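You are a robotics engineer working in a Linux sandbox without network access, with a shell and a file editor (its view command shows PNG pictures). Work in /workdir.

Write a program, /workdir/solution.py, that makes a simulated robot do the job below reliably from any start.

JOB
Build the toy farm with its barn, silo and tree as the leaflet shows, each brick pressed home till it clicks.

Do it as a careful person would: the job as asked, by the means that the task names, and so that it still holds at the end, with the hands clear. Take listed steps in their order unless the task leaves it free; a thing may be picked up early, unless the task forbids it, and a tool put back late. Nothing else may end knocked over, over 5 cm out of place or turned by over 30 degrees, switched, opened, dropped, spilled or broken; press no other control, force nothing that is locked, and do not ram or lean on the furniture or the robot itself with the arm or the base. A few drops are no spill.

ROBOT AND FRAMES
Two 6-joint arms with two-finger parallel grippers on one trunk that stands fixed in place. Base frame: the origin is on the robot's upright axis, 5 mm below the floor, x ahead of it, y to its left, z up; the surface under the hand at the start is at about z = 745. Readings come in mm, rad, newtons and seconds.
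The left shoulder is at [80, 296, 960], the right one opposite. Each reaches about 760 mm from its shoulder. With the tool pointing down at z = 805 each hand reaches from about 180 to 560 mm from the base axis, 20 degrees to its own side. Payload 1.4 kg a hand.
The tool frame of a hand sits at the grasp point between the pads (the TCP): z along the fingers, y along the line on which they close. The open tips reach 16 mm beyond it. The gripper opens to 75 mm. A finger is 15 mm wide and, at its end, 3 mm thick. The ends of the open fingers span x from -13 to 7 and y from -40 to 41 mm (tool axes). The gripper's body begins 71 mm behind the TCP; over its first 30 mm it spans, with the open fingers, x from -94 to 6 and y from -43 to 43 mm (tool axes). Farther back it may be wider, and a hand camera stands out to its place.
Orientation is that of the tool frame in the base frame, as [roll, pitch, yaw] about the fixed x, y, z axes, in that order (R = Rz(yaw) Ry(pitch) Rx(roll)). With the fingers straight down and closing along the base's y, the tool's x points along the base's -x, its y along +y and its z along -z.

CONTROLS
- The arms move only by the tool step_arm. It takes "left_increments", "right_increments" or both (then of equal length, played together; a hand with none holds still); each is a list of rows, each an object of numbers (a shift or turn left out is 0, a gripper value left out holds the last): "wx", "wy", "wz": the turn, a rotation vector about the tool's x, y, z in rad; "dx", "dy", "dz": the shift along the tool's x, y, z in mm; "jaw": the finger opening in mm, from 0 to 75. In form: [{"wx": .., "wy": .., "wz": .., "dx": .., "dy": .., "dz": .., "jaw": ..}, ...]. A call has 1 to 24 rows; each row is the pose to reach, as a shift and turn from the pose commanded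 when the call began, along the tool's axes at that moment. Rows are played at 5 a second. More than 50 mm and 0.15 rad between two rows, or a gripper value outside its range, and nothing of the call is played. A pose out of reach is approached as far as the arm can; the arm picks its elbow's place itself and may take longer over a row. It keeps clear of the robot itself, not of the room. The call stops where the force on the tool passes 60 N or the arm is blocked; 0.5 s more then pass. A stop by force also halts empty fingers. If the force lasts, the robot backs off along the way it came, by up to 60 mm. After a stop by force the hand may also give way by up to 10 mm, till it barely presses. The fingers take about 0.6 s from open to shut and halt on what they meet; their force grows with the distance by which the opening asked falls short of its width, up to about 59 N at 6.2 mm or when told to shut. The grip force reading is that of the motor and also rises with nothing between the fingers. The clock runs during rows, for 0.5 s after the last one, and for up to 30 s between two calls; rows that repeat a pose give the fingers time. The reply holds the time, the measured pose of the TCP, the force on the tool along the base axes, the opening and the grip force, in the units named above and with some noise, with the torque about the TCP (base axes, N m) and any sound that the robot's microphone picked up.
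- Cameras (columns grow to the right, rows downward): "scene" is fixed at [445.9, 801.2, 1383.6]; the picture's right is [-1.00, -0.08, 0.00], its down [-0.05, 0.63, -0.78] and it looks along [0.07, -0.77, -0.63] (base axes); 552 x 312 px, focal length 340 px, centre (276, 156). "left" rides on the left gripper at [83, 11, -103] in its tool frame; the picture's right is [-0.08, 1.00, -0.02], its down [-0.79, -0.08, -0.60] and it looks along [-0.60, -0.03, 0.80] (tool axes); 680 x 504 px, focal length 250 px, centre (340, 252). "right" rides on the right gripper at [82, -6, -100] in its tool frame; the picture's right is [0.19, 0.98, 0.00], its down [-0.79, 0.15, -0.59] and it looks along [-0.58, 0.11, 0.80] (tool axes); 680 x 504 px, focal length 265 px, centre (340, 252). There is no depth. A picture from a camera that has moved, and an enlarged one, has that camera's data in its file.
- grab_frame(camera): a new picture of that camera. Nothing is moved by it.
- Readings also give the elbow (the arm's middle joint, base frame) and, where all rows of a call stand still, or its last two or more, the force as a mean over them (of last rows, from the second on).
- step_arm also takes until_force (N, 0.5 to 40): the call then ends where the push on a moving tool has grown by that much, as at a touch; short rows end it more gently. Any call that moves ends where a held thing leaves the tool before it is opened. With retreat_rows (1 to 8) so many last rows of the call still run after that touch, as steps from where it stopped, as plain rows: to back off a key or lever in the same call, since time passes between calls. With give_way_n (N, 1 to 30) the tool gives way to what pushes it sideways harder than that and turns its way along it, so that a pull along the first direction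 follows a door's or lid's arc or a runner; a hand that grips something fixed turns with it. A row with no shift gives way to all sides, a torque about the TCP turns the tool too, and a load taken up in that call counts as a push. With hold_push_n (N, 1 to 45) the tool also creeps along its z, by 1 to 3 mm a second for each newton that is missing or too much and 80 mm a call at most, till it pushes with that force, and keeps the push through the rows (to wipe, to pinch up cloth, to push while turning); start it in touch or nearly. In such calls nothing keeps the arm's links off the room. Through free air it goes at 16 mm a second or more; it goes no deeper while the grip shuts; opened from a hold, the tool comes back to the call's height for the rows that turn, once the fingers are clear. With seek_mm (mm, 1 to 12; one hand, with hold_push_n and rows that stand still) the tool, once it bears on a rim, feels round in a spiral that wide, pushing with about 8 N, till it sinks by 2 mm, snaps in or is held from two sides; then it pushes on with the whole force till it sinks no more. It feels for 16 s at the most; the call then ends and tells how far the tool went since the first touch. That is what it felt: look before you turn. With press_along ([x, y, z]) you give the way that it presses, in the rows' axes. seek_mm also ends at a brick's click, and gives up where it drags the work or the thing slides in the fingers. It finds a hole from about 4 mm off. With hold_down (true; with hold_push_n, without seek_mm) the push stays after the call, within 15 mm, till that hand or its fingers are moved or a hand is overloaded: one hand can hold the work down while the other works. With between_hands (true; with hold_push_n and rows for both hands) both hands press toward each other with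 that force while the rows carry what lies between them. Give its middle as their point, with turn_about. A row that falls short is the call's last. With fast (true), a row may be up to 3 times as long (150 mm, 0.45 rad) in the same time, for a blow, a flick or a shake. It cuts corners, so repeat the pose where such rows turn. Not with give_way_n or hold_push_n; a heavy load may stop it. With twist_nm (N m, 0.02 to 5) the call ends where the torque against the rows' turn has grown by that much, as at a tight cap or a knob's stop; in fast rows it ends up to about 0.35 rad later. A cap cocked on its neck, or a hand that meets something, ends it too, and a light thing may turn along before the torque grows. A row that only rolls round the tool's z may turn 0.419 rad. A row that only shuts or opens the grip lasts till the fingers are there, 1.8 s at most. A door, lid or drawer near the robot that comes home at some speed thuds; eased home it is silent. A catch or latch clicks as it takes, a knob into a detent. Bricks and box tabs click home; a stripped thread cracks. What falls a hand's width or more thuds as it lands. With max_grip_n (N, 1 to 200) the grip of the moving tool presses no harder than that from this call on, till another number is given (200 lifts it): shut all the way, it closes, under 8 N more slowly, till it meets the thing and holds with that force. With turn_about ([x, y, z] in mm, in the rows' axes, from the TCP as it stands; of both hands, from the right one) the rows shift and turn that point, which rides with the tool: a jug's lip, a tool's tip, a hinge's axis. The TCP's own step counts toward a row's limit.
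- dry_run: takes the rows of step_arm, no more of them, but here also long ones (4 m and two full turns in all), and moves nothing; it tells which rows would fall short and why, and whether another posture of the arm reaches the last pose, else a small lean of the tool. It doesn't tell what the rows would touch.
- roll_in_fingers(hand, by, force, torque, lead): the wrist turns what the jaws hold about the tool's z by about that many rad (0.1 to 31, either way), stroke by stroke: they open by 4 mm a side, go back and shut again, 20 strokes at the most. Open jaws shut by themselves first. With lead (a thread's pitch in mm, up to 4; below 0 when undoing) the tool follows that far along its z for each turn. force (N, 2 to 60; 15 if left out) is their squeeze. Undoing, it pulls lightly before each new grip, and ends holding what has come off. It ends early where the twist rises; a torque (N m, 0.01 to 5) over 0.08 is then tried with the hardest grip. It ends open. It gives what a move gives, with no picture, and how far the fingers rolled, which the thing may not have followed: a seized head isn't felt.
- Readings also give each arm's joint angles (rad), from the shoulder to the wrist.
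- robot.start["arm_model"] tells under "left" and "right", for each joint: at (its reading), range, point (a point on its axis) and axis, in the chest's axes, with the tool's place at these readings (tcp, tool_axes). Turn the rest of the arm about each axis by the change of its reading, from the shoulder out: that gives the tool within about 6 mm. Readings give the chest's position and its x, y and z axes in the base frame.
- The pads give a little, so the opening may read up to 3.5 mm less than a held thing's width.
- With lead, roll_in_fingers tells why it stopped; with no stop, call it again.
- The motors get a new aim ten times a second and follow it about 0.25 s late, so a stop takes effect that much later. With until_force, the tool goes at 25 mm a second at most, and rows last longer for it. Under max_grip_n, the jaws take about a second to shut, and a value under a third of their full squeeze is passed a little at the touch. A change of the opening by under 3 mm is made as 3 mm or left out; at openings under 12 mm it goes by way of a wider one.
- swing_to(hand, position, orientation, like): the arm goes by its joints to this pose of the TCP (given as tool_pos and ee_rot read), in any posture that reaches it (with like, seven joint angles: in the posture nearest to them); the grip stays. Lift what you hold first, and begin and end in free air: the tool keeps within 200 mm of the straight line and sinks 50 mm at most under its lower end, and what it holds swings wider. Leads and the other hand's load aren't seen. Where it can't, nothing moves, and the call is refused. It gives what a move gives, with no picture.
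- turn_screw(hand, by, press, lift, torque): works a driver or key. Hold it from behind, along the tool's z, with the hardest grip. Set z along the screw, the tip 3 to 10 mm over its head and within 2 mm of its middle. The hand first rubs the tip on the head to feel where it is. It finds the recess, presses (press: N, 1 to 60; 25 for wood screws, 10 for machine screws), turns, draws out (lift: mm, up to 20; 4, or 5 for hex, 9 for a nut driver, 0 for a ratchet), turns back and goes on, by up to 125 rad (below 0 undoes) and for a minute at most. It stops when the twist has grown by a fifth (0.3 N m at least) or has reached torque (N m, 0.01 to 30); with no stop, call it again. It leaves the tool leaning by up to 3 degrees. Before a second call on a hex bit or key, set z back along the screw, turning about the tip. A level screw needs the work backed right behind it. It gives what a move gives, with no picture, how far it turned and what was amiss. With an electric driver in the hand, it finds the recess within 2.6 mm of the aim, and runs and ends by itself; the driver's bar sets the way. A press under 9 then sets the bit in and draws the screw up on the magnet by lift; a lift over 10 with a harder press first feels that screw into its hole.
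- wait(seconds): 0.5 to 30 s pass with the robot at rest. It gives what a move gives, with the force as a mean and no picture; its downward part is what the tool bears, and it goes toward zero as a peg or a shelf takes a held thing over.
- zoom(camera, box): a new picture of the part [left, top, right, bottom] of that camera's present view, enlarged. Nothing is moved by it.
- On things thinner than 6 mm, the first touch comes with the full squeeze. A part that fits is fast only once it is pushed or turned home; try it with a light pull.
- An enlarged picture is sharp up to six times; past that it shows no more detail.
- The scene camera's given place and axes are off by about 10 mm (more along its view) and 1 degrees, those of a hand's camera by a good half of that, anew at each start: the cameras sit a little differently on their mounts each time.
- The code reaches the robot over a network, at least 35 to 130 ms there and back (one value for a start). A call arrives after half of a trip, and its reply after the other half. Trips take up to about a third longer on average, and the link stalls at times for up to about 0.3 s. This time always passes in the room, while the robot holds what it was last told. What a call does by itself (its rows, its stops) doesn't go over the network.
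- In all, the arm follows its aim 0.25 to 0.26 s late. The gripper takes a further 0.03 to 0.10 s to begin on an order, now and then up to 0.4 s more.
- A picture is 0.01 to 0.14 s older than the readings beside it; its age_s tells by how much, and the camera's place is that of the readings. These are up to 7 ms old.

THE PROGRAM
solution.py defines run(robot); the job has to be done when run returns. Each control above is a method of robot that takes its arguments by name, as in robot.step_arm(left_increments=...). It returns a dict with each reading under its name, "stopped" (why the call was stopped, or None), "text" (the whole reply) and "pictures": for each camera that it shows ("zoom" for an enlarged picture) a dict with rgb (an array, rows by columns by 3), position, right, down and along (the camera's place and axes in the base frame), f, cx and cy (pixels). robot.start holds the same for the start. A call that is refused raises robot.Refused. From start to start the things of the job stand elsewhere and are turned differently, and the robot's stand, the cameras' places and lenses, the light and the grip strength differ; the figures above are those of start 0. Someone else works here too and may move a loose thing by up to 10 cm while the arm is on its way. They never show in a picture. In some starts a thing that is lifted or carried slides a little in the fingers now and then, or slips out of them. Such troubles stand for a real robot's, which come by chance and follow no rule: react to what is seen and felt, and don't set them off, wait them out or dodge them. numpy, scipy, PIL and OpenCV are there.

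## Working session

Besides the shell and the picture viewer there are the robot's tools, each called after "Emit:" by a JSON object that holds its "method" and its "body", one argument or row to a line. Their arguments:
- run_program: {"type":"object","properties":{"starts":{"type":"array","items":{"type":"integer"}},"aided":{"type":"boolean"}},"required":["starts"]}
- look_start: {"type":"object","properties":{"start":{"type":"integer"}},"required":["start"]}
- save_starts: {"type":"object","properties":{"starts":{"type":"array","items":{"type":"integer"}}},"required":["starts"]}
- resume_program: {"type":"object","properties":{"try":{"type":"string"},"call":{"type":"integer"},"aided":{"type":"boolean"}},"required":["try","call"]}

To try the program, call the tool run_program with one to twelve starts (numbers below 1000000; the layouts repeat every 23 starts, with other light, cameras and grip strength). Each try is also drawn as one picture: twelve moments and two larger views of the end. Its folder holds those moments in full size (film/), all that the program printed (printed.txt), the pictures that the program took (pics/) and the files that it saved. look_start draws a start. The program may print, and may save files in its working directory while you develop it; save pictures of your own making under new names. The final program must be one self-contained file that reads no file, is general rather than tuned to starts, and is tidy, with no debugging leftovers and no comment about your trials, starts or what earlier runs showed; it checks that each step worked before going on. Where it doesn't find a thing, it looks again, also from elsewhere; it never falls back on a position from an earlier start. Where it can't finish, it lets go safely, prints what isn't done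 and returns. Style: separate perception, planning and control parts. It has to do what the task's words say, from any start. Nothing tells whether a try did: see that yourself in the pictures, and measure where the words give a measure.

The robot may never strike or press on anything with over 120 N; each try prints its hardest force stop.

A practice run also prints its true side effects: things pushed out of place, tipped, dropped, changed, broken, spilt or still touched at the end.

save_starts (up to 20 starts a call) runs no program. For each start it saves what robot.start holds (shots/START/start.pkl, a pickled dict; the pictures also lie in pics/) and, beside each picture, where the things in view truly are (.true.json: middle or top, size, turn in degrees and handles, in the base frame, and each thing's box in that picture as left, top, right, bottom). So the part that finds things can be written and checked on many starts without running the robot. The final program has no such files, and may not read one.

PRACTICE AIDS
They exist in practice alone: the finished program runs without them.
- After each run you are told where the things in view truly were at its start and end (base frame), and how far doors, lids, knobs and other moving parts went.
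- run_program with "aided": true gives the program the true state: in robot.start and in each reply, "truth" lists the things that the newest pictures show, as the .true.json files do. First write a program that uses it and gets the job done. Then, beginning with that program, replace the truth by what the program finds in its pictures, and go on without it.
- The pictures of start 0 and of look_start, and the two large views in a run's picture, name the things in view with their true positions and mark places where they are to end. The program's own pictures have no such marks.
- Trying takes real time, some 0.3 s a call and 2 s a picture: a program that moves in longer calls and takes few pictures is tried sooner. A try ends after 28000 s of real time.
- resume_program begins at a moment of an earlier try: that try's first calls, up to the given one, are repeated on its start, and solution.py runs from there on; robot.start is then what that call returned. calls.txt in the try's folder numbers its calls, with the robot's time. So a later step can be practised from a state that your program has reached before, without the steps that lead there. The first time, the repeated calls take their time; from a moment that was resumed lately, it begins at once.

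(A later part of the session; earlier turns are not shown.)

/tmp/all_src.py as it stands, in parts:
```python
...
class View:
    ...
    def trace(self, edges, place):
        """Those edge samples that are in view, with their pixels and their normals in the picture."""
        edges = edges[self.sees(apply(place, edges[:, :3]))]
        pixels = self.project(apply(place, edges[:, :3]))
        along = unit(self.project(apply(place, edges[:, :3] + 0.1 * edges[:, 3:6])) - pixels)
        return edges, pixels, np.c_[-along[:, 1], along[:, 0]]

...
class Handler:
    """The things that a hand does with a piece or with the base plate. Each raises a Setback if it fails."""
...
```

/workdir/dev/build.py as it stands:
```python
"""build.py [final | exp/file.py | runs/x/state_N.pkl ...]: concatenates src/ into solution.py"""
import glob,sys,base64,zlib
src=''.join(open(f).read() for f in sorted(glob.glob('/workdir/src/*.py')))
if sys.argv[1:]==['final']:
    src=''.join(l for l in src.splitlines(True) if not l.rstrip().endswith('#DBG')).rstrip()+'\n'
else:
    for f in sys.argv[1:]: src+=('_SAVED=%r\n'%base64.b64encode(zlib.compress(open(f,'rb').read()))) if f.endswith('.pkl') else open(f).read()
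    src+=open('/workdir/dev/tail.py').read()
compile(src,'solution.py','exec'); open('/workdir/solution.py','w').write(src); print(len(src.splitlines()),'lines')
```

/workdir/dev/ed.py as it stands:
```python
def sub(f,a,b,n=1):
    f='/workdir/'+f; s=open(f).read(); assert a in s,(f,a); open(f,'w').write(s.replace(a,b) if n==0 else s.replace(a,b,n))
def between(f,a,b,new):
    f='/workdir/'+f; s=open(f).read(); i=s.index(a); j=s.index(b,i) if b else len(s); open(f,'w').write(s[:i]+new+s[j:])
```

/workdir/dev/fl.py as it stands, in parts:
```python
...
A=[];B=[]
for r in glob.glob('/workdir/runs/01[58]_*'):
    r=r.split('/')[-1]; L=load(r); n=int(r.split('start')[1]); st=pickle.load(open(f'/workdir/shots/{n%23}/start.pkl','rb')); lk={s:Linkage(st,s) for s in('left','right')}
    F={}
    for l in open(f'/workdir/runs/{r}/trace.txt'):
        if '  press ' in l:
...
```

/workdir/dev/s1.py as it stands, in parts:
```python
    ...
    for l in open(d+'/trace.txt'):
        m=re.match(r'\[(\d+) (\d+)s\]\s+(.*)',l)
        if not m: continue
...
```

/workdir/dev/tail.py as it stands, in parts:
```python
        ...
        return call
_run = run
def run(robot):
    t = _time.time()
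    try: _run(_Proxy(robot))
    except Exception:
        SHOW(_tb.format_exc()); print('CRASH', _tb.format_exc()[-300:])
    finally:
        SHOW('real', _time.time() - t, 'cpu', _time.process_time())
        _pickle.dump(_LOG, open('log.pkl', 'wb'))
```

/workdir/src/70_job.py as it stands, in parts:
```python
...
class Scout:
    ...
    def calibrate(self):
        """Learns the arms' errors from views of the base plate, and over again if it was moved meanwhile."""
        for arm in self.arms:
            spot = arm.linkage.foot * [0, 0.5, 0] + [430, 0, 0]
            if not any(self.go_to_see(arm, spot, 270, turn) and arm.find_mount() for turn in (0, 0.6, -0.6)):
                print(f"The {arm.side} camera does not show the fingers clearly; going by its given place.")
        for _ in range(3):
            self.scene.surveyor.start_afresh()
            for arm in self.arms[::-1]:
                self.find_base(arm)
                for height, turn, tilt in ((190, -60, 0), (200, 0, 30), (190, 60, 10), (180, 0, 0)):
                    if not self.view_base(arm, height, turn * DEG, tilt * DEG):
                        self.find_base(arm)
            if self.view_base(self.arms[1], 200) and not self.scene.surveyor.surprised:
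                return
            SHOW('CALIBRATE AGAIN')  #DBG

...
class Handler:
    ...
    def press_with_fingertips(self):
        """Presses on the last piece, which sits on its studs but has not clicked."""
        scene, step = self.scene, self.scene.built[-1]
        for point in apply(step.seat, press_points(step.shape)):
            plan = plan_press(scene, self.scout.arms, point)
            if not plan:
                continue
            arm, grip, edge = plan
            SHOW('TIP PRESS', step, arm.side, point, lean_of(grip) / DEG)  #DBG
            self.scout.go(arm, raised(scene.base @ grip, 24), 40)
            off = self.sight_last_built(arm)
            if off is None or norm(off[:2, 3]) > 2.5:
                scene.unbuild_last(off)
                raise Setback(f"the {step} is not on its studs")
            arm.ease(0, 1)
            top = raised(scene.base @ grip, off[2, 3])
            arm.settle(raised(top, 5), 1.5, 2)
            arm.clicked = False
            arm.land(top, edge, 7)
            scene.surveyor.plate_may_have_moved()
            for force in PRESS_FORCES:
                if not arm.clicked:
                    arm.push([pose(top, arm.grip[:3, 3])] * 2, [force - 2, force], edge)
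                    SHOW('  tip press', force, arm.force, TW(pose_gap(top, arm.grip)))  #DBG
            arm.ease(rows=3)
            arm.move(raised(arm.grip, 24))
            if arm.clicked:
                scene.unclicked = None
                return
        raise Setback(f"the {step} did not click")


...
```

```bash
cd /workdir && cat > exp/tips.py <<'E'
_held = Handler.press_held
def _maybe(self, arm, seat):
    if (len(self.scene.built) + int(arm.robot.start['left_tool_pos'][0] * 10)) % 3: _held(self, arm, seat)
Handler.press_held = _maybe
E
python - <<'E'
import sys; sys.path.insert(0,'/workdir/dev')
from ed import *
sub('dev/tail.py','_run = run','''_print = print
def print(*a, **k):
    if k or not str(a[0]).startswith('Setback'): _print(*[x if k else str(x)[:130] for x in a], **k)
_run = run''')
sub('dev/tail.py',"print('CRASH', _tb.format_exc()[-300:])","_print('CRASH', _tb.format_exc()[-300:])")
E
python dev/build.py exp/tips.py; cat > dev/sum.py <<'E'
"""sum.py GLOB: one short line of events per run"""
import sys,glob,re
for d in sorted(glob.glob('/workdir/runs/'+sys.argv[1])):
    out=[];cur='';n=0
    for l in open(d+'/trace.txt'):
        m=re.match(r'\[(\d+) (\d+)s\]\s+(.*)',l)
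        if not m: continue
        c,t=m[1],m[3]
        if t.startswith('PLACE'): out.append(' ')
        elif t.startswith('touch'):
            z=float(t[t.index('[')+1:].split(',')[2]); out.append('x' if z>=3.95 else '')
        elif t.startswith('press '): out.append(re.search(r' (\d+) \[',t)[1])
        elif t.startswith('TIP PRESS'): out.append(f'T{c}:')
        elif t.startswith('tip press'): out[-1]=out[-1].split(':')[0]+':'+t.split()[2]
        elif t.startswith('DRAG'): out.append('d')
        elif t.startswith('PUT'): out.append('p')
        elif t.startswith('SHIFT'): out.append('S')
        elif t.startswith('slid'): out.append(f'<slid {c}>')
        elif t.startswith(('SETBACK','DROPPED','CALIBRATE','SURPLUS','Traceback','RIGHT','FALLEN','CHECK')): out.append(f'<{c} {t.replace("SETBACK the ","")[:60]}>')
    print(d.split('/')[-1],m[2]+'s',''.join(out)[:int(sys.argv[2]) if sys.argv[2:] else 700])
E
python dev/sum.py '018*66'
```

```text
2298 lines
018_start66 1014s <104 red brick is not where it was> 24p 24 24 24 24dp 38 24p 24p 24 x24p 24d 24 18 18p 18d 24 18 18 18p 12
```

Emit:
{"method": "run_program", "body": {
  "starts": [47,49,63,51],
  "aided": true
}}

```text
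start 47: the program ran to its end; ended at 1225 s after 1037 calls; force stops 0; side effects: none; picture: runs/019_start47/film.png
truly, at the start (base frame, mm): beige base plate middle [494.0, -114.0, 749.0], turned -65.0 degrees; red two-by-three brick middle [466.0, -401.0, 755.0], turned -61.0 degrees; red two-by-three brick middle [498.0, 335.0, 755.0], turned -112.0 degrees; yellow two-by-two brick middle [320.0, -175.0, 755.0], turned -127.0 degrees; red two-by-three brick middle [671.0, 124.0, 755.0], turned -145.0 degrees; red two-by-three brick middle [606.0, 86.0, 755.0], turned -138.0 degrees; white three-by-six building plate middle [677.0, 347.0, 749.0], turned 138.0 degrees; red two-by-three brick middle [371.0, -398.0, 755.0], turned 178.0 degrees; grey two-by-three sloped brick middle [526.0, -488.0, 755.0], turned -117.0 degrees; grey two-by-three sloped brick middle [535.0, 136.0, 755.0], turned -8.0 degrees; grey two-by-three sloped brick middle [500.0, -250.0, 755.0], turned 3.0 degrees; grey two-by-three sloped brick middle [768.0, 222.0, 755.0], turned 34.0 degrees; white two-by-three building tile middle [392.0, 66.0, 747.0], turned -35.0 degrees; blue round brick middle [284.0, -529.0, 755.0], turned -139.0 degrees; white round brick middle [333.0, -244.0, 755.0], turned 143.0 degrees; blue round brick middle [551.0, -300.0, 755.0], turned -171.0 degrees
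truly, at the end (base frame, mm): beige base plate middle [443.0, -139.0, 749.0], turned -69.0 degrees; red two-by-three brick middle [466.0, -131.0, 762.0], turned -159.0 degrees; red two-by-three brick middle [443.0, -71.0, 781.0], turned -159.0 degrees; yellow two-by-two brick middle [462.0, -98.0, 762.0], turned 111.0 degrees; red two-by-three brick middle [454.0, -101.0, 807.0], turned -159.0 degrees; red two-by-three brick middle [466.0, -131.0, 781.0], turned -159.0 degrees; white three-by-six building plate middle [454.0, -101.0, 794.0], turned 111.0 degrees; red two-by-three brick middle [443.0, -71.0, 762.0], turned -159.0 degrees; grey two-by-three sloped brick middle [466.0, -131.0, 807.0], turned -69.0 degrees; grey two-by-three sloped brick middle [449.0, -86.0, 826.0], turned 111.0 degrees; grey two-by-three sloped brick middle [443.0, -71.0, 807.0], turned 111.0 degrees; grey two-by-three sloped brick middle [460.0, -116.0, 826.0], turned -69.0 degrees; white two-by-three building tile middle [455.0, -101.0, 837.0], turned 21.0 degrees; blue round brick middle [496.0, -188.0, 800.0], turned -69.0 degrees; white round brick middle [496.0, -188.0, 781.0], turned 111.0 degrees; blue round brick middle [496.0, -188.0, 762.0], turned -159.0 degrees
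Not done:

start 49: the program ran to its end; ended at 952 s after 751 calls; force stops 0; side effects: none; picture: runs/019_start49/film.png
truly, at the start (base frame, mm): beige base plate middle [585.0, -14.0, 747.0], turned -3.0 degrees; red two-by-three brick middle [355.0, -239.0, 753.0], turned -96.0 degrees; red two-by-three brick middle [545.0, -305.0, 753.0], turned -59.0 degrees; yellow two-by-two brick middle [531.0, 123.0, 753.0], turned -137.0 degrees; red two-by-three brick middle [588.0, -193.0, 753.0], turned -45.0 degrees; red two-by-three brick middle [555.0, 470.0, 753.0], turned 172.0 degrees; white three-by-six building plate middle [305.0, 420.0, 747.0], turned 97.0 degrees; red two-by-three brick middle [342.0, 193.0, 753.0], turned -27.0 degrees; grey two-by-three sloped brick middle [426.0, 168.0, 753.0], turned -44.0 degrees; grey two-by-three sloped brick middle [426.0, -120.0, 753.0], turned -5.0 degrees; grey two-by-three sloped brick middle [350.0, 114.0, 753.0], turned 11.0 degrees; grey two-by-three sloped brick middle [391.0, 420.0, 753.0], turned -97.0 degrees; white two-by-three building tile middle [411.0, 281.0, 745.0], turned -3.0 degrees; blue round brick middle [359.0, 40.0, 753.0], turned -86.0 degrees; white round brick middle [686.0, 311.0, 753.0], turned -135.0 degrees; blue round brick middle [435.0, 107.0, 753.0], turned -69.0 degrees
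truly, at the end (base frame, mm): beige base plate middle [401.0, 5.0, 747.0], turned -3.0 degrees; red two-by-three brick middle [338.0, 32.0, 779.0], turned -93.0 degrees; red two-by-three brick middle [402.0, 29.0, 760.0], turned -93.0 degrees; yellow two-by-two brick middle [370.0, 38.0, 760.0], turned -93.0 degrees; red two-by-three brick middle [370.0, 30.0, 805.0], turned -93.0 degrees; red two-by-three brick middle [402.0, 29.0, 779.0], turned 87.0 degrees; white three-by-six building plate middle [370.0, 30.0, 792.0], turned -3.0 degrees; red two-by-three brick middle [338.0, 32.0, 760.0], turned -93.0 degrees; grey two-by-three sloped brick middle [402.0, 29.0, 805.0], turned -3.0 degrees; grey two-by-three sloped brick middle [354.0, 31.0, 824.0], turned 177.0 degrees; grey two-by-three sloped brick middle [386.0, 30.0, 824.0], turned -3.0 degrees; grey two-by-three sloped brick middle [338.0, 32.0, 805.0], turned 177.0 degrees; white two-by-three building tile middle [370.0, 31.0, 835.0], turned -93.0 degrees; blue round brick middle [466.0, 34.0, 760.0], turned -93.0 degrees; white round brick middle [466.0, 34.0, 818.0], turned 177.0 degrees; blue round brick middle [466.0, 34.0, 798.0], turned -93.0 degrees
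Not done:

start 63: the program ran to its end; ended at 367 s after 208 calls; force stops 0; side effects: none; picture: runs/019_start63/film.png
truly, at the start (base frame, mm): beige base plate middle [542.0, 104.0, 748.0], turned -72.0 degrees; red two-by-three brick middle [443.0, -148.0, 754.0], turned -29.0 degrees; red two-by-three brick middle [457.0, -351.0, 754.0], turned -128.0 degrees; yellow two-by-two brick middle [615.0, 234.0, 754.0], turned 151.0 degrees; red two-by-three brick middle [402.0, -253.0, 754.0], turned 93.0 degrees; red two-by-three brick middle [630.0, -52.0, 754.0], turned -20.0 degrees; white three-by-six building plate middle [405.0, 318.0, 748.0], turned -17.0 degrees; red two-by-three brick middle [649.0, -278.0, 754.0], turned -149.0 degrees; grey two-by-three sloped brick middle [430.0, -4.0, 754.0], turned 51.0 degrees; grey two-by-three sloped brick middle [659.0, 10.0, 754.0], turned -16.0 degrees; grey two-by-three sloped brick middle [478.0, -241.0, 754.0], turned -11.0 degrees; grey two-by-three sloped brick middle [700.0, 454.0, 754.0], turned -8.0 degrees; white two-by-three building tile middle [378.0, 488.0, 746.0], turned -129.0 degrees; blue round brick middle [407.0, 385.0, 754.0], turned -4.0 degrees; white round brick middle [497.0, 375.0, 754.0], turned 40.0 degrees; blue round brick middle [605.0, 527.0, 754.0], turned 68.0 degrees
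truly, at the end (base frame, mm): beige base plate middle [542.0, 104.0, 748.0], turned -72.0 degrees; red two-by-three brick middle [443.0, -148.0, 754.0], turned -29.0 degrees; red two-by-three brick middle [457.0, -351.0, 754.0], turned -128.0 degrees; yellow two-by-two brick middle [615.0, 234.0, 754.0], turned 151.0 degrees; red two-by-three brick middle [402.0, -253.0, 754.0], turned 93.0 degrees; red two-by-three brick middle [630.0, -52.0, 754.0], turned -20.0 degrees; white three-by-six building plate middle [405.0, 318.0, 748.0], turned -17.0 degrees; red two-by-three brick middle [649.0, -278.0, 754.0], turned -149.0 degrees; grey two-by-three sloped brick middle [430.0, -4.0, 754.0], turned 51.0 degrees; grey two-by-three sloped brick middle [659.0, 10.0, 754.0], turned -16.0 degrees; grey two-by-three sloped brick middle [478.0, -241.0, 754.0], turned -11.0 degrees; grey two-by-three sloped brick middle [700.0, 454.0, 754.0], turned -8.0 degrees; white two-by-three building tile middle [378.0, 488.0, 746.0], turned -129.0 degrees; blue round brick middle [407.0, 385.0, 754.0], turned -4.0 degrees; white round brick middle [497.0, 375.0, 754.0], turned 40.0 degrees; blue round brick middle [605.0, 527.0, 754.0], turned 68.0 degrees
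Giving up: the base plate is not where it was.
Not done: red brick of step 2, yellow brick of step 2, red brick of step 2, red brick of step 3, red brick of step 3, white plate of step 4,

start 51: the program ran to its end; ended at 1194 s after 840 calls; force stops 0; side effects: none; picture: runs/019_start51/film.png
truly, at the start (base frame, mm): beige base plate middle [475.0, -15.0, 755.0], turned -157.0 degrees; red two-by-three brick middle [582.0, 280.0, 761.0], turned -117.0 degrees; red two-by-three brick middle [619.0, -82.0, 761.0], turned 163.0 degrees; yellow two-by-two brick middle [434.0, -356.0, 761.0], turned -68.0 degrees; red two-by-three brick middle [530.0, -498.0, 761.0], turned 136.0 degrees; red two-by-three brick middle [515.0, 140.0, 761.0], turned -142.0 degrees; white three-by-six building plate middle [723.0, 291.0, 755.0], turned -91.0 degrees; red two-by-three brick middle [425.0, 407.0, 761.0], turned -120.0 degrees; grey two-by-three sloped brick middle [671.0, -491.0, 761.0], turned 178.0 degrees; grey two-by-three sloped brick middle [667.0, -292.0, 761.0], turned 90.0 degrees; grey two-by-three sloped brick middle [432.0, -255.0, 761.0], turned 91.0 degrees; grey two-by-three sloped brick middle [606.0, -371.0, 761.0], turned 17.0 degrees; white two-by-three building tile middle [403.0, 231.0, 753.0], turned 72.0 degrees; blue round brick middle [637.0, -160.0, 761.0], turned -173.0 degrees; white round brick middle [398.0, 141.0, 761.0], turned 179.0 degrees; blue round brick middle [489.0, -189.0, 761.0], turned 73.0 degrees
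truly, at the end (base frame, mm): beige base plate middle [468.0, -97.0, 755.0], turned -157.0 degrees; red two-by-three brick middle [478.0, -120.0, 787.0], turned -67.0 degrees; red two-by-three brick middle [507.0, -107.0, 812.0], turned -67.0 degrees; red two-by-three brick middle [536.0, -94.0, 767.0], turned 113.0 degrees; red two-by-three brick middle [536.0, -94.0, 787.0], turned 113.0 degrees; white three-by-six building plate middle [507.0, -107.0, 799.0], turned 23.0 degrees; red two-by-three brick middle [478.0, -120.0, 767.0], turned 113.0 degrees; grey two-by-three sloped brick middle [492.0, -113.0, 832.0], turned -157.0 degrees; grey two-by-three sloped brick middle [522.0, -101.0, 831.0], turned 23.0 degrees; grey two-by-three sloped brick middle [536.0, -94.0, 812.0], turned 23.0 degrees; grey two-by-three sloped brick middle [478.0, -120.0, 812.0], turned -157.0 degrees; white two-by-three building tile middle [507.0, -107.0, 842.0], turned -67.0 degrees; blue round brick middle [637.0, -160.0, 761.0], turned -173.0 degrees; white round brick middle [398.0, 141.0, 761.0], turned 179.0 degrees; blue round brick middle [489.0, -189.0, 761.0], turned 73.0 degrees; white round brick middle [553.0, -414.0, 761.0], turned 115.0 degrees
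Giving up: the blue round is not between the fingers.
Not done: blue round of step 8, white round of step 8, blue round of step 9, white round of step 9, grey round of step 9, brown round of ste
```

```bash
cd /workdir && python dev/sum.py '019*'
```

```text
019_start47 1225s S T118:18 18 24 T207:24p 24d <314 left arm did not get there: stopped in row 2 (left hand): th> <slid 360>T363:38d 24 24p<slid 476> xxT545:30dp x24 24 T692:18 12 18<764 white round is not where it was><768 white round is not where it was> T799:18 18p 18p xT979:18 18
019_start49 952s pS T138: 12 12 T233:12 12 24 <slid 316><slid 318>T323:30 x18<386 grey slope is not where it was> 18p T461:24d 12 12 x  12p d 12p 12  
019_start51 1194s pS <slid 95>18 12p T169:18p<198 red brick is not where it was><202 red brick is not where it was> 12p 18dp T331:30 x18p 18p T504:18dp x18d 18p xxT689:18<703 blue round is not between the fingers><712 blue round is not between the fingers><721 blue round is not between the fingers><730 blue round is not between the fingers><739 blue round is not between the fingers><748 blue round is not between the fingers><757 blue round is not between the fingers><766 blue round is not between the fingers><775 blue round is not between the fingers><784 blue round is not between the fingers><793 blue round is not between the fingers><802 blue round is not between the fingers><811 blue round is not between t
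019_start63 367s <34 CALIBRATE AGAIN><58 CALIBRATE AGAIN><82 CALIBRATE AGAIN>pS<123 base plate is not where it was>S<129 base plate is not where it was>S<135 base plate is not where it was>S<141 base plate is not where it was>S<147 base plate is not where it was>S<153 base plate is not where it was>S<159 base plate is not where it was>S<165 base plate is not where it was>S<171 base plate is not where it was>S<177 base plate is not where it was>S<183 base plate is not where it was>S<189 base plate is not where it was>S<195 base plate is not where it was>S<201 base plate is not where it was>S<207 base plate is not where it was>
```

```bash
cd /workdir && wc -l src/*.py && cat src/70_job.py
```

```text
   102 src/10_geometry.py
   178 src/20_pieces.py
   108 src/25_robot.py
   188 src/30_vision.py
   257 src/35_find.py
   112 src/40_calibration.py
   204 src/45_scene.py
   269 src/50_control.py
   327 src/60_planning.py
   490 src/70_job.py
  2235 total
# ======================================================================================
# The job: moving about and looking
# ======================================================================================

SURVEY_BOXES = [(155, 0, 525, 274), (0, 0, 370, 274), (310, 0, 680, 274)]
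# Spots that the left hand's camera is pointed at, in rounds; the right one takes their mirror images.
SURVEY_SPOTS = [[(300, 250), (460, 300), (650, 250)], [(620, 450), (420, 520), (260, 480)], [(320, 40), (600, 40)]]
BASE_SPOTS = [(460, 0), (600, 0), (460, 200), (460, -200), (330, 0)]


def disc(point, radius):
    return point + radius * direction(np.arange(8) * np.pi / 4)


class Scout:
    """Takes the hands from place to place, one at a time, and keeps the scene up to date with their cameras."""

    def __init__(self, arms, scene):
        self.arms, self.scene, self.parked = arms, scene, set()

    def park(self, arm):
        if arm not in self.parked:
            side = np.sign(arm.linkage.foot[1])
            rest = hand_pose([290, side * 460, self.scene.table + 170], side * 0.6)
            arm.follow(route(self.scene, arm, rest, FULLY_OPEN), FULLY_OPEN)
            self.parked.add(arm)

    def go(self, arm, grip, opening=None):
        """Takes a hand to a grip frame, once the other arm is out of the way."""
        for other in self.arms:
            if other is not arm:
                self.park(other)
        self.parked.discard(arm)
        arm.follow(route(self.scene, arm, grip, max(arm.opening, opening or 0)), opening)

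    def go_to_see(self, arm, point, height, turn=0.0, tilt=10 * DEG):
        grip = vantage(self.scene, arm, np.array([*point[:2], self.scene.table]), height, turn, tilt)
        if grip is not None:
            self.go(arm, grip, None if arm.load else FULLY_OPEN)
        return grip is not None

    def nearest_arm(self, point):
        """The arm to look at a point with: the one that holds a piece, or else the nearer one."""
        return min(self.arms, key=lambda arm: (not arm.load, norm(point - arm.linkage.foot)))

    def find_base(self, arm):
        scene = self.scene
        spots = [] if scene.base is None else [scene.base[:2, 3]]
        for turn, spot in itertools.product((0, 0.8), spots + BASE_SPOTS):
            if self.go_to_see(arm, spot, 270, turn) and any(scene.sight_base(arm, arm.look(box=box)) for box in SURVEY_BOXES):
                return
        raise Setback("the base plate was not found")

    def view_base(self, arm, height, turn=0.0, tilt=10 * DEG):
        """A close view in which the whole farm was found, or None."""
        scene = self.scene
        if self.go_to_see(arm, scene.base[:3, 3], height, turn, tilt):
            view = arm.look(apply(scene.base, list(itertools.product(*zip(scene.farm.low, scene.farm.high)))))
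            if scene.sight_base(arm, view):
                return view
        return None

    def calibrate(self):
        """Learns the arms' errors from views of the base plate, and over again if it was moved meanwhile."""
        for arm in self.arms:
            spot = arm.linkage.foot * [0, 0.5, 0] + [430, 0, 0]
            if not any(self.go_to_see(arm, spot, 270, turn) and arm.find_mount() for turn in (0, 0.6, -0.6)):
                print(f"The {arm.side} camera does not show the fingers clearly; going by its given place.")
        for _ in range(3):
            self.scene.surveyor.start_afresh()
            for arm in self.arms[::-1]:
                self.find_base(arm)
                for height, turn, tilt in ((190, -60, 0), (200, 0, 30), (190, 60, 10), (180, 0, 0)):
                    if not self.view_base(arm, height, turn * DEG, tilt * DEG):
                        self.find_base(arm)
            if self.view_base(self.arms[1], 200) and not self.scene.surveyor.surprised:
                return
            SHOW('CALIBRATE AGAIN')  #DBG

    def survey(self, turn=0.0, height=290):
        """Looks over the table until no piece is missing."""
        for number, spots in enumerate(SURVEY_SPOTS):
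            for arm, (x, y) in itertools.product(self.arms[::1 if number % 2 else -1], spots):
                spot = x, y * np.sign(arm.linkage.foot[1])
                if self.scene.missing() and self.go_to_see(arm, spot, height, turn, 5 * DEG):
                    for box in SURVEY_BOXES:
                        self.scene.sight_pieces(arm.look(box=box))
        self.scene.mark_ground()

    def inspect(self, point, radius=100, turn=0.0):
        arm = self.nearest_arm(point)
        if self.go_to_see(arm, point, 90 + radius, turn) or self.go_to_see(arm, point, 290, turn):
            self.scene.sight_pieces(arm.look(disc(point, radius)))

    def take_stock(self, wanted):
        """Makes the known pieces agree with what the design still needs, as far as looking can."""
        scene = self.scene
        for kind in SHAPES:
            for piece in scene.stock(kind)[0]:
                if scene.stock(kind)[1] > 0 and piece in scene.pieces and not piece.confirmed:
                    SHOW('SURPLUS', piece.kind, piece.middle)  #DBG
                    self.inspect(piece.middle)
            for piece in scene.stock(kind)[0]:
                piece.confirmed = scene.stock(kind)[1] > 0
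        spots, scene.lost_at = scene.lost_at, []
        for (radius, turn), spot in itertools.product(((150, 0), (110, 1.2), (110, -1.2)), spots):
            if scene.missing():
                SHOW('SEARCH', scene.missing(), spot)  #DBG
                self.inspect(spot, radius, turn)
        if spots or wanted in scene.missing():
            self.survey()
        for turn in (0.9, -0.9):
            if wanted in scene.missing():
                self.survey(turn, 250)
        if wanted in scene.missing():
            raise Defeat(f"a {wanted} is missing")


# ======================================================================================
# The job: handling the pieces
# ======================================================================================

PRESS_FORCES = (12, 18, 24, 30, 38, 46)
TIPS = np.zeros(3)


class Handler:
    """The things that a hand does with a piece or with the base plate. Each raises a Setback if it fails."""

    def __init__(self, scene, scout):
        self.scene, self.scout = scene, scout

    def approach(self, arm, piece, grasp):
        """Goes to above a piece and makes sure that it still lies as planned, with room for the fingers."""
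        scene, planned, opening = self.scene, piece.place, grasp.opening(FINGER_ROOM)
        self.scout.go(arm, raised(planned @ grasp.grip, grasp.hover), opening)
        view = arm.look(disc(piece.middle, piece.shape.radius + 45))
        scene.sight_pieces(view)
        if piece in scene.pieces:
            scene.sight_piece(arm, view, piece)
        gap = pose_gap(planned, piece.place)
        turn = wrap(gap[5], piece.shape.period)
        piece.place = piece.place @ flat_pose(0, 0, 0, turn - gap[5])
        SHOW('  approach', piece in scene.pieces, gap[:3], turn / DEG)  #DBG
        if piece not in scene.pieces or norm(gap[:2]) > 10 or abs(turn) > 8 * DEG:
            raise Setback(f"the {piece.kind} is not where it was")
        if hand_clearance(scene, arm, [piece.place @ grasp.grip], opening, ignore=[piece]) < -2:
            raise Setback(f"there is no room to take the {piece.kind}")

    def pick(self, arm, piece, grasp):
        shape = piece.shape
        SHOW('PICK', piece.kind, arm.side, piece.middle, 'tilt', grasp.tilt / DEG, 'width', grasp.width)  #DBG
        self.approach(arm, piece, grasp)
        arm.settle(raised(piece.place @ grasp.grip, 22), 4, 5, 2)
        arm.move(raised(piece.place @ grasp.grip, 1.5 if shape.height > PLATE_HEIGHT else 3))
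        if not self.scene.sight_piece(arm, arm.look(apply(piece.place, shape.outline)), piece):
            raise Setback(f"the {piece.kind} is not between the fingers")
        arm.settle(piece.place @ grasp.grip, 1.8, 1.5 if shape.height > PLATE_HEIGHT else 0.8)
        arm.ease(0, 1)
        SHOW('  gripped', arm.opening, TW(inverse(arm.grip) @ piece.place @ grasp.grip))  #DBG
        if not grasp.fits(arm.opening):
            self.scene.forget(piece)
            self.let_go(arm, grasp.opening(FINGER_ROOM))
            raise Setback(f"the fingers did not close squarely on the {piece.kind}")
        self.scene.pieces.remove(piece)
        arm.load = Load(piece, grasp, between_pads(shape, inverse(arm.grip) @ piece.place))
        arm.move(raised(arm.grip, 15))

    def check_load(self, arm, also=np.empty((0, 3))):
        """Makes sure that the piece is still held, and sees how. Gives the view, which also holds some other points."""
        piece = arm.load.piece
        view = arm.take_picture(arm.frame_around(np.vstack([apply(arm.carried, piece.shape.outline), also])))
        if not arm.load.grasp.fits(arm.opening) or not self.scene.sight_load(arm, view):
            raise Setback(f"the {piece.kind} has slipped")
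        return view

    def let_go(self, arm, opening):
        arm.ease(rows=3)
        arm.ease(opening, 1)
        arm.load = None

    def put_down(self, arm, place):
        scene, load = self.scene, arm.load
        SHOW('PUT', load.piece.kind, place[:3, 3])  #DBG
        self.scout.go(arm, raised(place @ inverse(load.in_hand), 15))
        self.check_load(arm)
        grip = place @ inverse(load.in_hand)
        arm.push([raised(grip, height) for height in (8, 3, 0, -1, -1)], [0, 0, 1, 2, 2], load.in_hand[:3, 3])
        SHOW('  put z', arm.carried[2, 3] - scene.table)  #DBG
        if arm.carried[2, 3] > scene.table + 5:
            raise Setback(f"something lies where the {load.piece.kind} was to go")
        load.piece.place = flat_pose(*arm.carried[:2, 3], scene.table, yaw_of(arm.carried))
        self.let_go(arm, load.grasp.opening(FINGER_ROOM))
        scene.pieces.append(load.piece)
        arm.move(raised(arm.grip, 30))

    def drag(self, arm, piece, first, last):
        """Draws a piece across the table under the shut fingers."""
        SHOW('DRAG', piece.kind, arm.side, piece.middle, last[:3, 3] - first[:3, 3], first[:3, 2])  #DBG
        self.scout.go(arm, raised(first, DRAG_HOVER), 0)
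        arm.push([raised(first, height) for height in (14, 7, 2, -2, -3)], [0, 0, 0, 2, 3], TIPS)
        SHOW('  drag contact', TW(pose_gap(first, arm.grip)), arm.force)  #DBG
        shift = last[:3, 3] - first[:3, 3]
        grips = shifted(raised(first, -3), np.linspace(0, shift, int(norm(shift) / 10) + 2))
        arm.push(grips, [3] * len(grips), TIPS)
        SHOW('  drag end', TW(pose_gap(last, arm.grip)), arm.force)  #DBG
        self.scene.lost_at.append(piece.middle)
        piece.place = shifted(piece.place, (arm.grip[:3, 3] - first[:3, 3]) * [1, 1, 0])
        arm.ease()
        arm.move(raised(arm.grip, DRAG_HOVER))
        self.scout.inspect(piece.middle)

    def shift_base(self, arm, grip, shift):
        """Slides the base plate over the table, holding it by its studs."""
        scene = self.scene
        planned = scene.base
        SHOW('SHIFT BASE', arm.side, shift, TW(grip))  #DBG
        self.scout.go(arm, raised(planned @ grip, 20), STUD_GRIP + 4)
        if not scene.sight_base(arm, arm.look(disc((planned @ grip)[:3, 3], 70))) or not about_same(planned, scene.base):
            raise BaseMoved()
        arm.settle(raised(scene.base @ grip, 6), 1.0, 1.5)
        arm.push([scene.base @ grip] * 2, [1, 2], TIPS)
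        SHOW('  base contact', TW(pose_gap(scene.base @ grip, arm.grip)))  #DBG
        arm.set_fingers(0)
        start = arm.grip
        grips = shifted(start, np.linspace(0, shift, int(norm(shift) / 10) + 2))
        scene.surveyor.plate_may_have_moved()
        try:
            arm.push([*grips, grips[-1]], [1] * (len(grips) + 1), TIPS)
        finally:
            SHOW('  base end', arm.opening, TW(pose_gap(grips[-1], arm.grip)))  #DBG
            self.let_go(arm, STUD_GRIP + 4)
            scene.surveyor.plate[:2] += (arm.grip - start)[:2, 3]
            scene.base = scene.surveyor.base
        arm.move(raised(arm.grip, HOVER))
        self.scout.find_base(arm)
        SHOW('  base left', TW(pose_gap(scene.base, shifted(planned, shift))))  #DBG

    def sight_seat(self, arm, seat, learn=False):
        """Looks at the held piece and the plate together, and gives the piece's pose in its seat's frame."""
        scene = self.scene
        before = scene.base
        view = self.check_load(arm, disc(apply(before, seat[:3, 3] * [0.75, 0.75, 0]), 58))
        if not scene.sight_base(arm, view, learn, before) or not about_same(before, scene.base):
            raise BaseMoved()
        return inverse(scene.base @ seat) @ arm.carried

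    def grip_over(self, arm, seat, height, aside=0.0):
        return self.scene.base @ shifted(seat, UP * height + aside) @ inverse(arm.load.in_hand)

    def set_on_studs(self, arm, seat, aside):
        """Lines the piece up just over its studs and lowers it. Tells whether the studs have entered it."""
        scene, load = self.scene, arm.load
        arm.settle(self.grip_over(arm, seat, 7.5, 1.5 * aside), 2.0, 1.8)
        for within in (0.3, 0.4, 0.5, 0.6):
            gap = self.sight_seat(arm, seat)[2, 3] - STUD_HEIGHT
            SHOW('  aligned', np.round(TW(inverse(scene.base @ seat) @ arm.carried), 2).tolist())  #DBG
            if gap < 1:
                arm.hop(2.5 - gap)
                gap = 2.5
            foot = load.in_hand[:3, 3]
            leeway = aside * max(0.0, gap * arm.slant(foot) @ scene.base[:3, :3] @ aside)
            if arm.line_up(self.grip_over(arm, seat, STUD_HEIGHT, leeway), foot, load.piece.shape.radius, within):
                break
        load.on_studs = True
        scene.surveyor.plate_may_have_moved()
        arm.land(self.grip_over(arm, seat, STUD_HEIGHT), foot, 7)
        load.on_studs = arm.clicked or self.sight_seat(arm, seat)[2, 3] < STUD_HEIGHT - 0.25
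        SHOW('  touch', load.piece.kind, np.round(TW(inverse(scene.base @ seat) @ arm.carried), 2).tolist(), arm.force, norm(leeway))  #DBG
        return load.on_studs

    def press_held(self, arm, seat):
        """Presses the piece down harder and harder till it clicks, keeping it square to the plate."""
        for force in PRESS_FORCES:
            if arm.clicked:
                return
            if force > 30:
                self.sight_seat(arm, seat)
                SHOW('  pressed so far', np.round(TW(inverse(self.scene.base @ seat) @ arm.carried), 2).tolist(), arm.force)  #DBG
            square = pose(self.grip_over(arm, seat, 0), arm.grip[:3, 3])
            arm.push([square] * 2, [force - 2, force], arm.load.in_hand[:3, 3])
            if arm.clicked: SHOW('  press', arm.load.piece.kind, force, arm.force)  #DBG

    def attach(self, arm, seat):
        """Carries the held piece to its seat, presses it onto the studs and lets go."""
        load = arm.load
        aside = away_from_neighbours(self.scene, load.step)
        SHOW('PLACE', load.step, arm.side, aside)  #DBG
        load.tries, arm.clicked = load.tries + 1, False
        self.scout.go(arm, self.grip_over(arm, seat, SEAT_HOVER if norm(aside) else 18, 4 * aside))
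        self.sight_seat(arm, seat, learn=True)
        SHOW('  hover', TW(inverse(self.scene.base @ seat) @ arm.carried))  #DBG
        if norm(aside):
            arm.settle(self.grip_over(arm, seat, 26, 4 * aside), 2.5, 3)
            arm.move(self.grip_over(arm, seat, 8, 4 * aside))
        for _ in range(5):
            if self.set_on_studs(arm, seat, aside):
                self.press_held(arm, seat)
                return self.leave_on_studs(arm)
            arm.ease(rows=3)
            arm.hop(2.5)
        raise Setback(f"the {load.step} does not go onto its studs")

    def leave_on_studs(self, arm):
        scene, load = self.scene, arm.load
        self.let_go(arm, load.grasp.opening(RELEASE_ROOM))
        scene.set_built(scene.built + [load.step])
        scene.unclicked = None if arm.clicked else load.piece
        arm.move(raised(arm.grip, 35))

    def sight_last_built(self, arm):
        """The pose of the last piece on the farm in its seat's frame, or None if it is not seen there."""
        scene, step = self.scene, self.scene.built[-1]
        view = arm.look(np.vstack([apply(scene.base @ step.seat, step.shape.outline),
                                   disc(apply(scene.base, step.seat[:3, 3] * [0.75, 0.75, 0]), 58)]))
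        before = scene.base
        if not scene.sight_base(arm, view, False, before) or not about_same(before, scene.base):
            raise BaseMoved()
        fit = scene.fit_built(view, step)
        SHOW('  last built', fit.outline, fit.studs, np.round(TW(inverse(scene.base @ step.seat) @ fit.place), 2).tolist())  #DBG
        return inverse(scene.base @ step.seat) @ fit.place if fit.score > 0.4 else None

    def press_with_fingertips(self):
        """Presses on the last piece, which sits on its studs but has not clicked."""
        scene, step = self.scene, self.scene.built[-1]
        for point in apply(step.seat, press_points(step.shape)):
            plan = plan_press(scene, self.scout.arms, point)
            if not plan:
                continue
            arm, grip, edge = plan
            SHOW('TIP PRESS', step, arm.side, point, lean_of(grip) / DEG)  #DBG
            self.scout.go(arm, raised(scene.base @ grip, 24), 40)
            off = self.sight_last_built(arm)
            if off is None or norm(off[:2, 3]) > 2.5:
                scene.unbuild_last(off)
                raise Setback(f"the {step} is not on its studs")
            arm.ease(0, 1)
            top = raised(scene.base @ grip, off[2, 3])
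            arm.settle(raised(top, 5), 1.5, 2)
            arm.clicked = False
            arm.land(top, edge, 7)
            scene.surveyor.plate_may_have_moved()
            for force in PRESS_FORCES:
                if not arm.clicked:
                    arm.push([pose(top, arm.grip[:3, 3])] * 2, [force - 2, force], edge)
                    SHOW('  tip press', force, arm.force, TW(pose_gap(top, arm.grip)))  #DBG
            arm.ease(rows=3)
            arm.move(raised(arm.grip, 24))
            if arm.clicked:
                scene.unclicked = None
                return
        raise Setback(f"the {step} did not click")


# ======================================================================================
# The job: what to do next
# ======================================================================================


class Builder:
    """Works through the design, and finds back to a safe state after each setback."""

    def __init__(self, robot):
        self.arms = [Arm(robot, side) for side in ("left", "right")]
        self.scene = Scene([arm.calibration for arm in self.arms])
        self.scout = Scout(self.arms, self.scene)
        self.handler = Handler(self.scene, self.scout)
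        self.site = None

    def bring_nearer(self, pieces, onward, keep_clear):
        """Moves one of the pieces to where it is of more use: in the hand if it can be taken, else by dragging."""
        scene = self.scene
        pieces = sorted(pieces, key=lambda piece: norm(piece.middle - self.scout.nearest_arm(piece.middle).linkage.foot))
        for piece in pieces:
            plan = plan_ferry(scene, piece, takings(scene, self.arms, piece), onward, keep_clear)
            if plan:
                arm, grasp, place = plan
                self.handler.pick(arm, piece, grasp)
                return self.handler.put_down(arm, place)
        for piece in pieces:
            self.scout.inspect(piece.middle)
            plan = piece in scene.pieces and plan_drag(scene, self.arms, piece)
            if plan:
                return self.handler.drag(plan[0], piece, *plan[1:])
        raise Setback(f"the {pieces[0].kind} cannot be reached")

    def prepare_site(self):
        """Does the next thing toward a base plate on which the arms reach every seat."""
        scene = self.scene
        shift = plan_base_shift(scene, self.arms)
        plan = norm(shift) and plan_base_grip(scene, self.arms, shift)
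        if pieces_in_way(scene, shift):
            self.bring_nearer(pieces_in_way(scene, shift), {}, swept_by_base(scene, shift))
        elif plan:
            self.handler.shift_base(*plan, shift)
        else:
            self.site = scene.base

    def deliver(self, arm, step):
        """Attaches the held piece if that can be done, or else puts it down."""
        scene, load = self.scene, arm.load
        seats = seatings(scene, self.arms, step) if load.step is step else {}
        if (arm, load.grasp) in seats and load.tries < 2:
            return self.handler.attach(arm, seats[arm, load.grasp][1])
        load.piece.place = arm.carried
        plan = plan_ferry(scene, load.piece, {(arm, load.grasp): 0}, costs_of(seats), swept_by_base(scene, 0))
        if not plan:
            raise Setback(f"there is no room to put the {load.piece.kind} down")
        return self.handler.put_down(arm, plan[2])

    def advance(self, step):
        """Does the next thing that a step needs."""
        scene = self.scene
        for arm in self.arms:
            if arm.load:
                return self.deliver(arm, step)
        if scene.unclicked:
            return self.handler.press_with_fingertips()
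        self.scout.take_stock(step.kind)
        if self.site is None or not about_same(self.site, scene.base):
            return self.prepare_site()
        seats = seatings(scene, self.arms, step)
        if not seats:
            self.site = None
            raise Setback(f"no hand can get at the seat of the {step}")
        plan = plan_fetch(scene, self.arms, seats, scene.candidates(step.kind))
        if not plan:
            return self.bring_nearer(scene.candidates(step.kind), costs_of(seats), swept_by_base(scene, 0))
        piece, arm, grasp, seat = plan
        self.handler.pick(arm, piece, grasp)
        arm.load.step = step
        return self.handler.attach(arm, seat)

    def recover(self, setback):
        """Gets the hands into free air, and looks at what the setback may have changed."""
        scene = self.scene
        for arm in self.arms:
            if arm in self.scout.parked:
                continue
            if arm.load and arm.load.on_studs:
                self.handler.leave_on_studs(arm)
            elif arm.load and arm.opening < PLATE_HEIGHT / 2:
                SHOW('DROPPED', arm.load.piece.kind, arm.carried[:3, 3] - UP * scene.table, inverse(scene.base) @ arm.carried[:, 3])  #DBG
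                scene.lost_at.append(np.r_[arm.carried[:2, 3], scene.table])
                arm.load = None
            arm.ease(rows=3)
            arm.move(raised(arm.grip, HOVER))
            if isinstance(setback, BaseMoved):
                self.scout.find_base(arm)
            elif arm.load:
                self.scout.inspect(np.r_[arm.carried[:2, 3], scene.table])

    def persist(self, action, done, patience):
        """Repeats an action until something is done, recovering from setbacks on the way."""
        trouble = None
        for _ in range(patience):
            CHECK(self)  #DBG
            try:
                if trouble:
                    self.recover(trouble)
                    trouble = None
                if not done():
                    action()
            except Setback as setback:
                SHOW('SETBACK', setback)  #DBG
                print(f"Setback: {setback}.")
                trouble = setback
            if done() and not trouble:
                return
        raise Defeat(trouble or "there was no headway")

    def build(self):
        scene = self.scene
        self.persist(self.scout.calibrate, lambda: scene.base is not None, 4)
        for step in DESIGN:
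            self.persist(lambda: self.advance(step), lambda: step in scene.built and not scene.unclicked, 16)

    def finish(self):
        for arm in self.arms:
            self.scout.park(arm)


def run(robot):
    builder = Builder(robot)
    try:
        builder.build()
    except Defeat as defeat:
        print(f"Giving up: {defeat}.")
    builder.finish()
    print("Not done:", ", ".join(map(str, builder.scene.to_build)))
```

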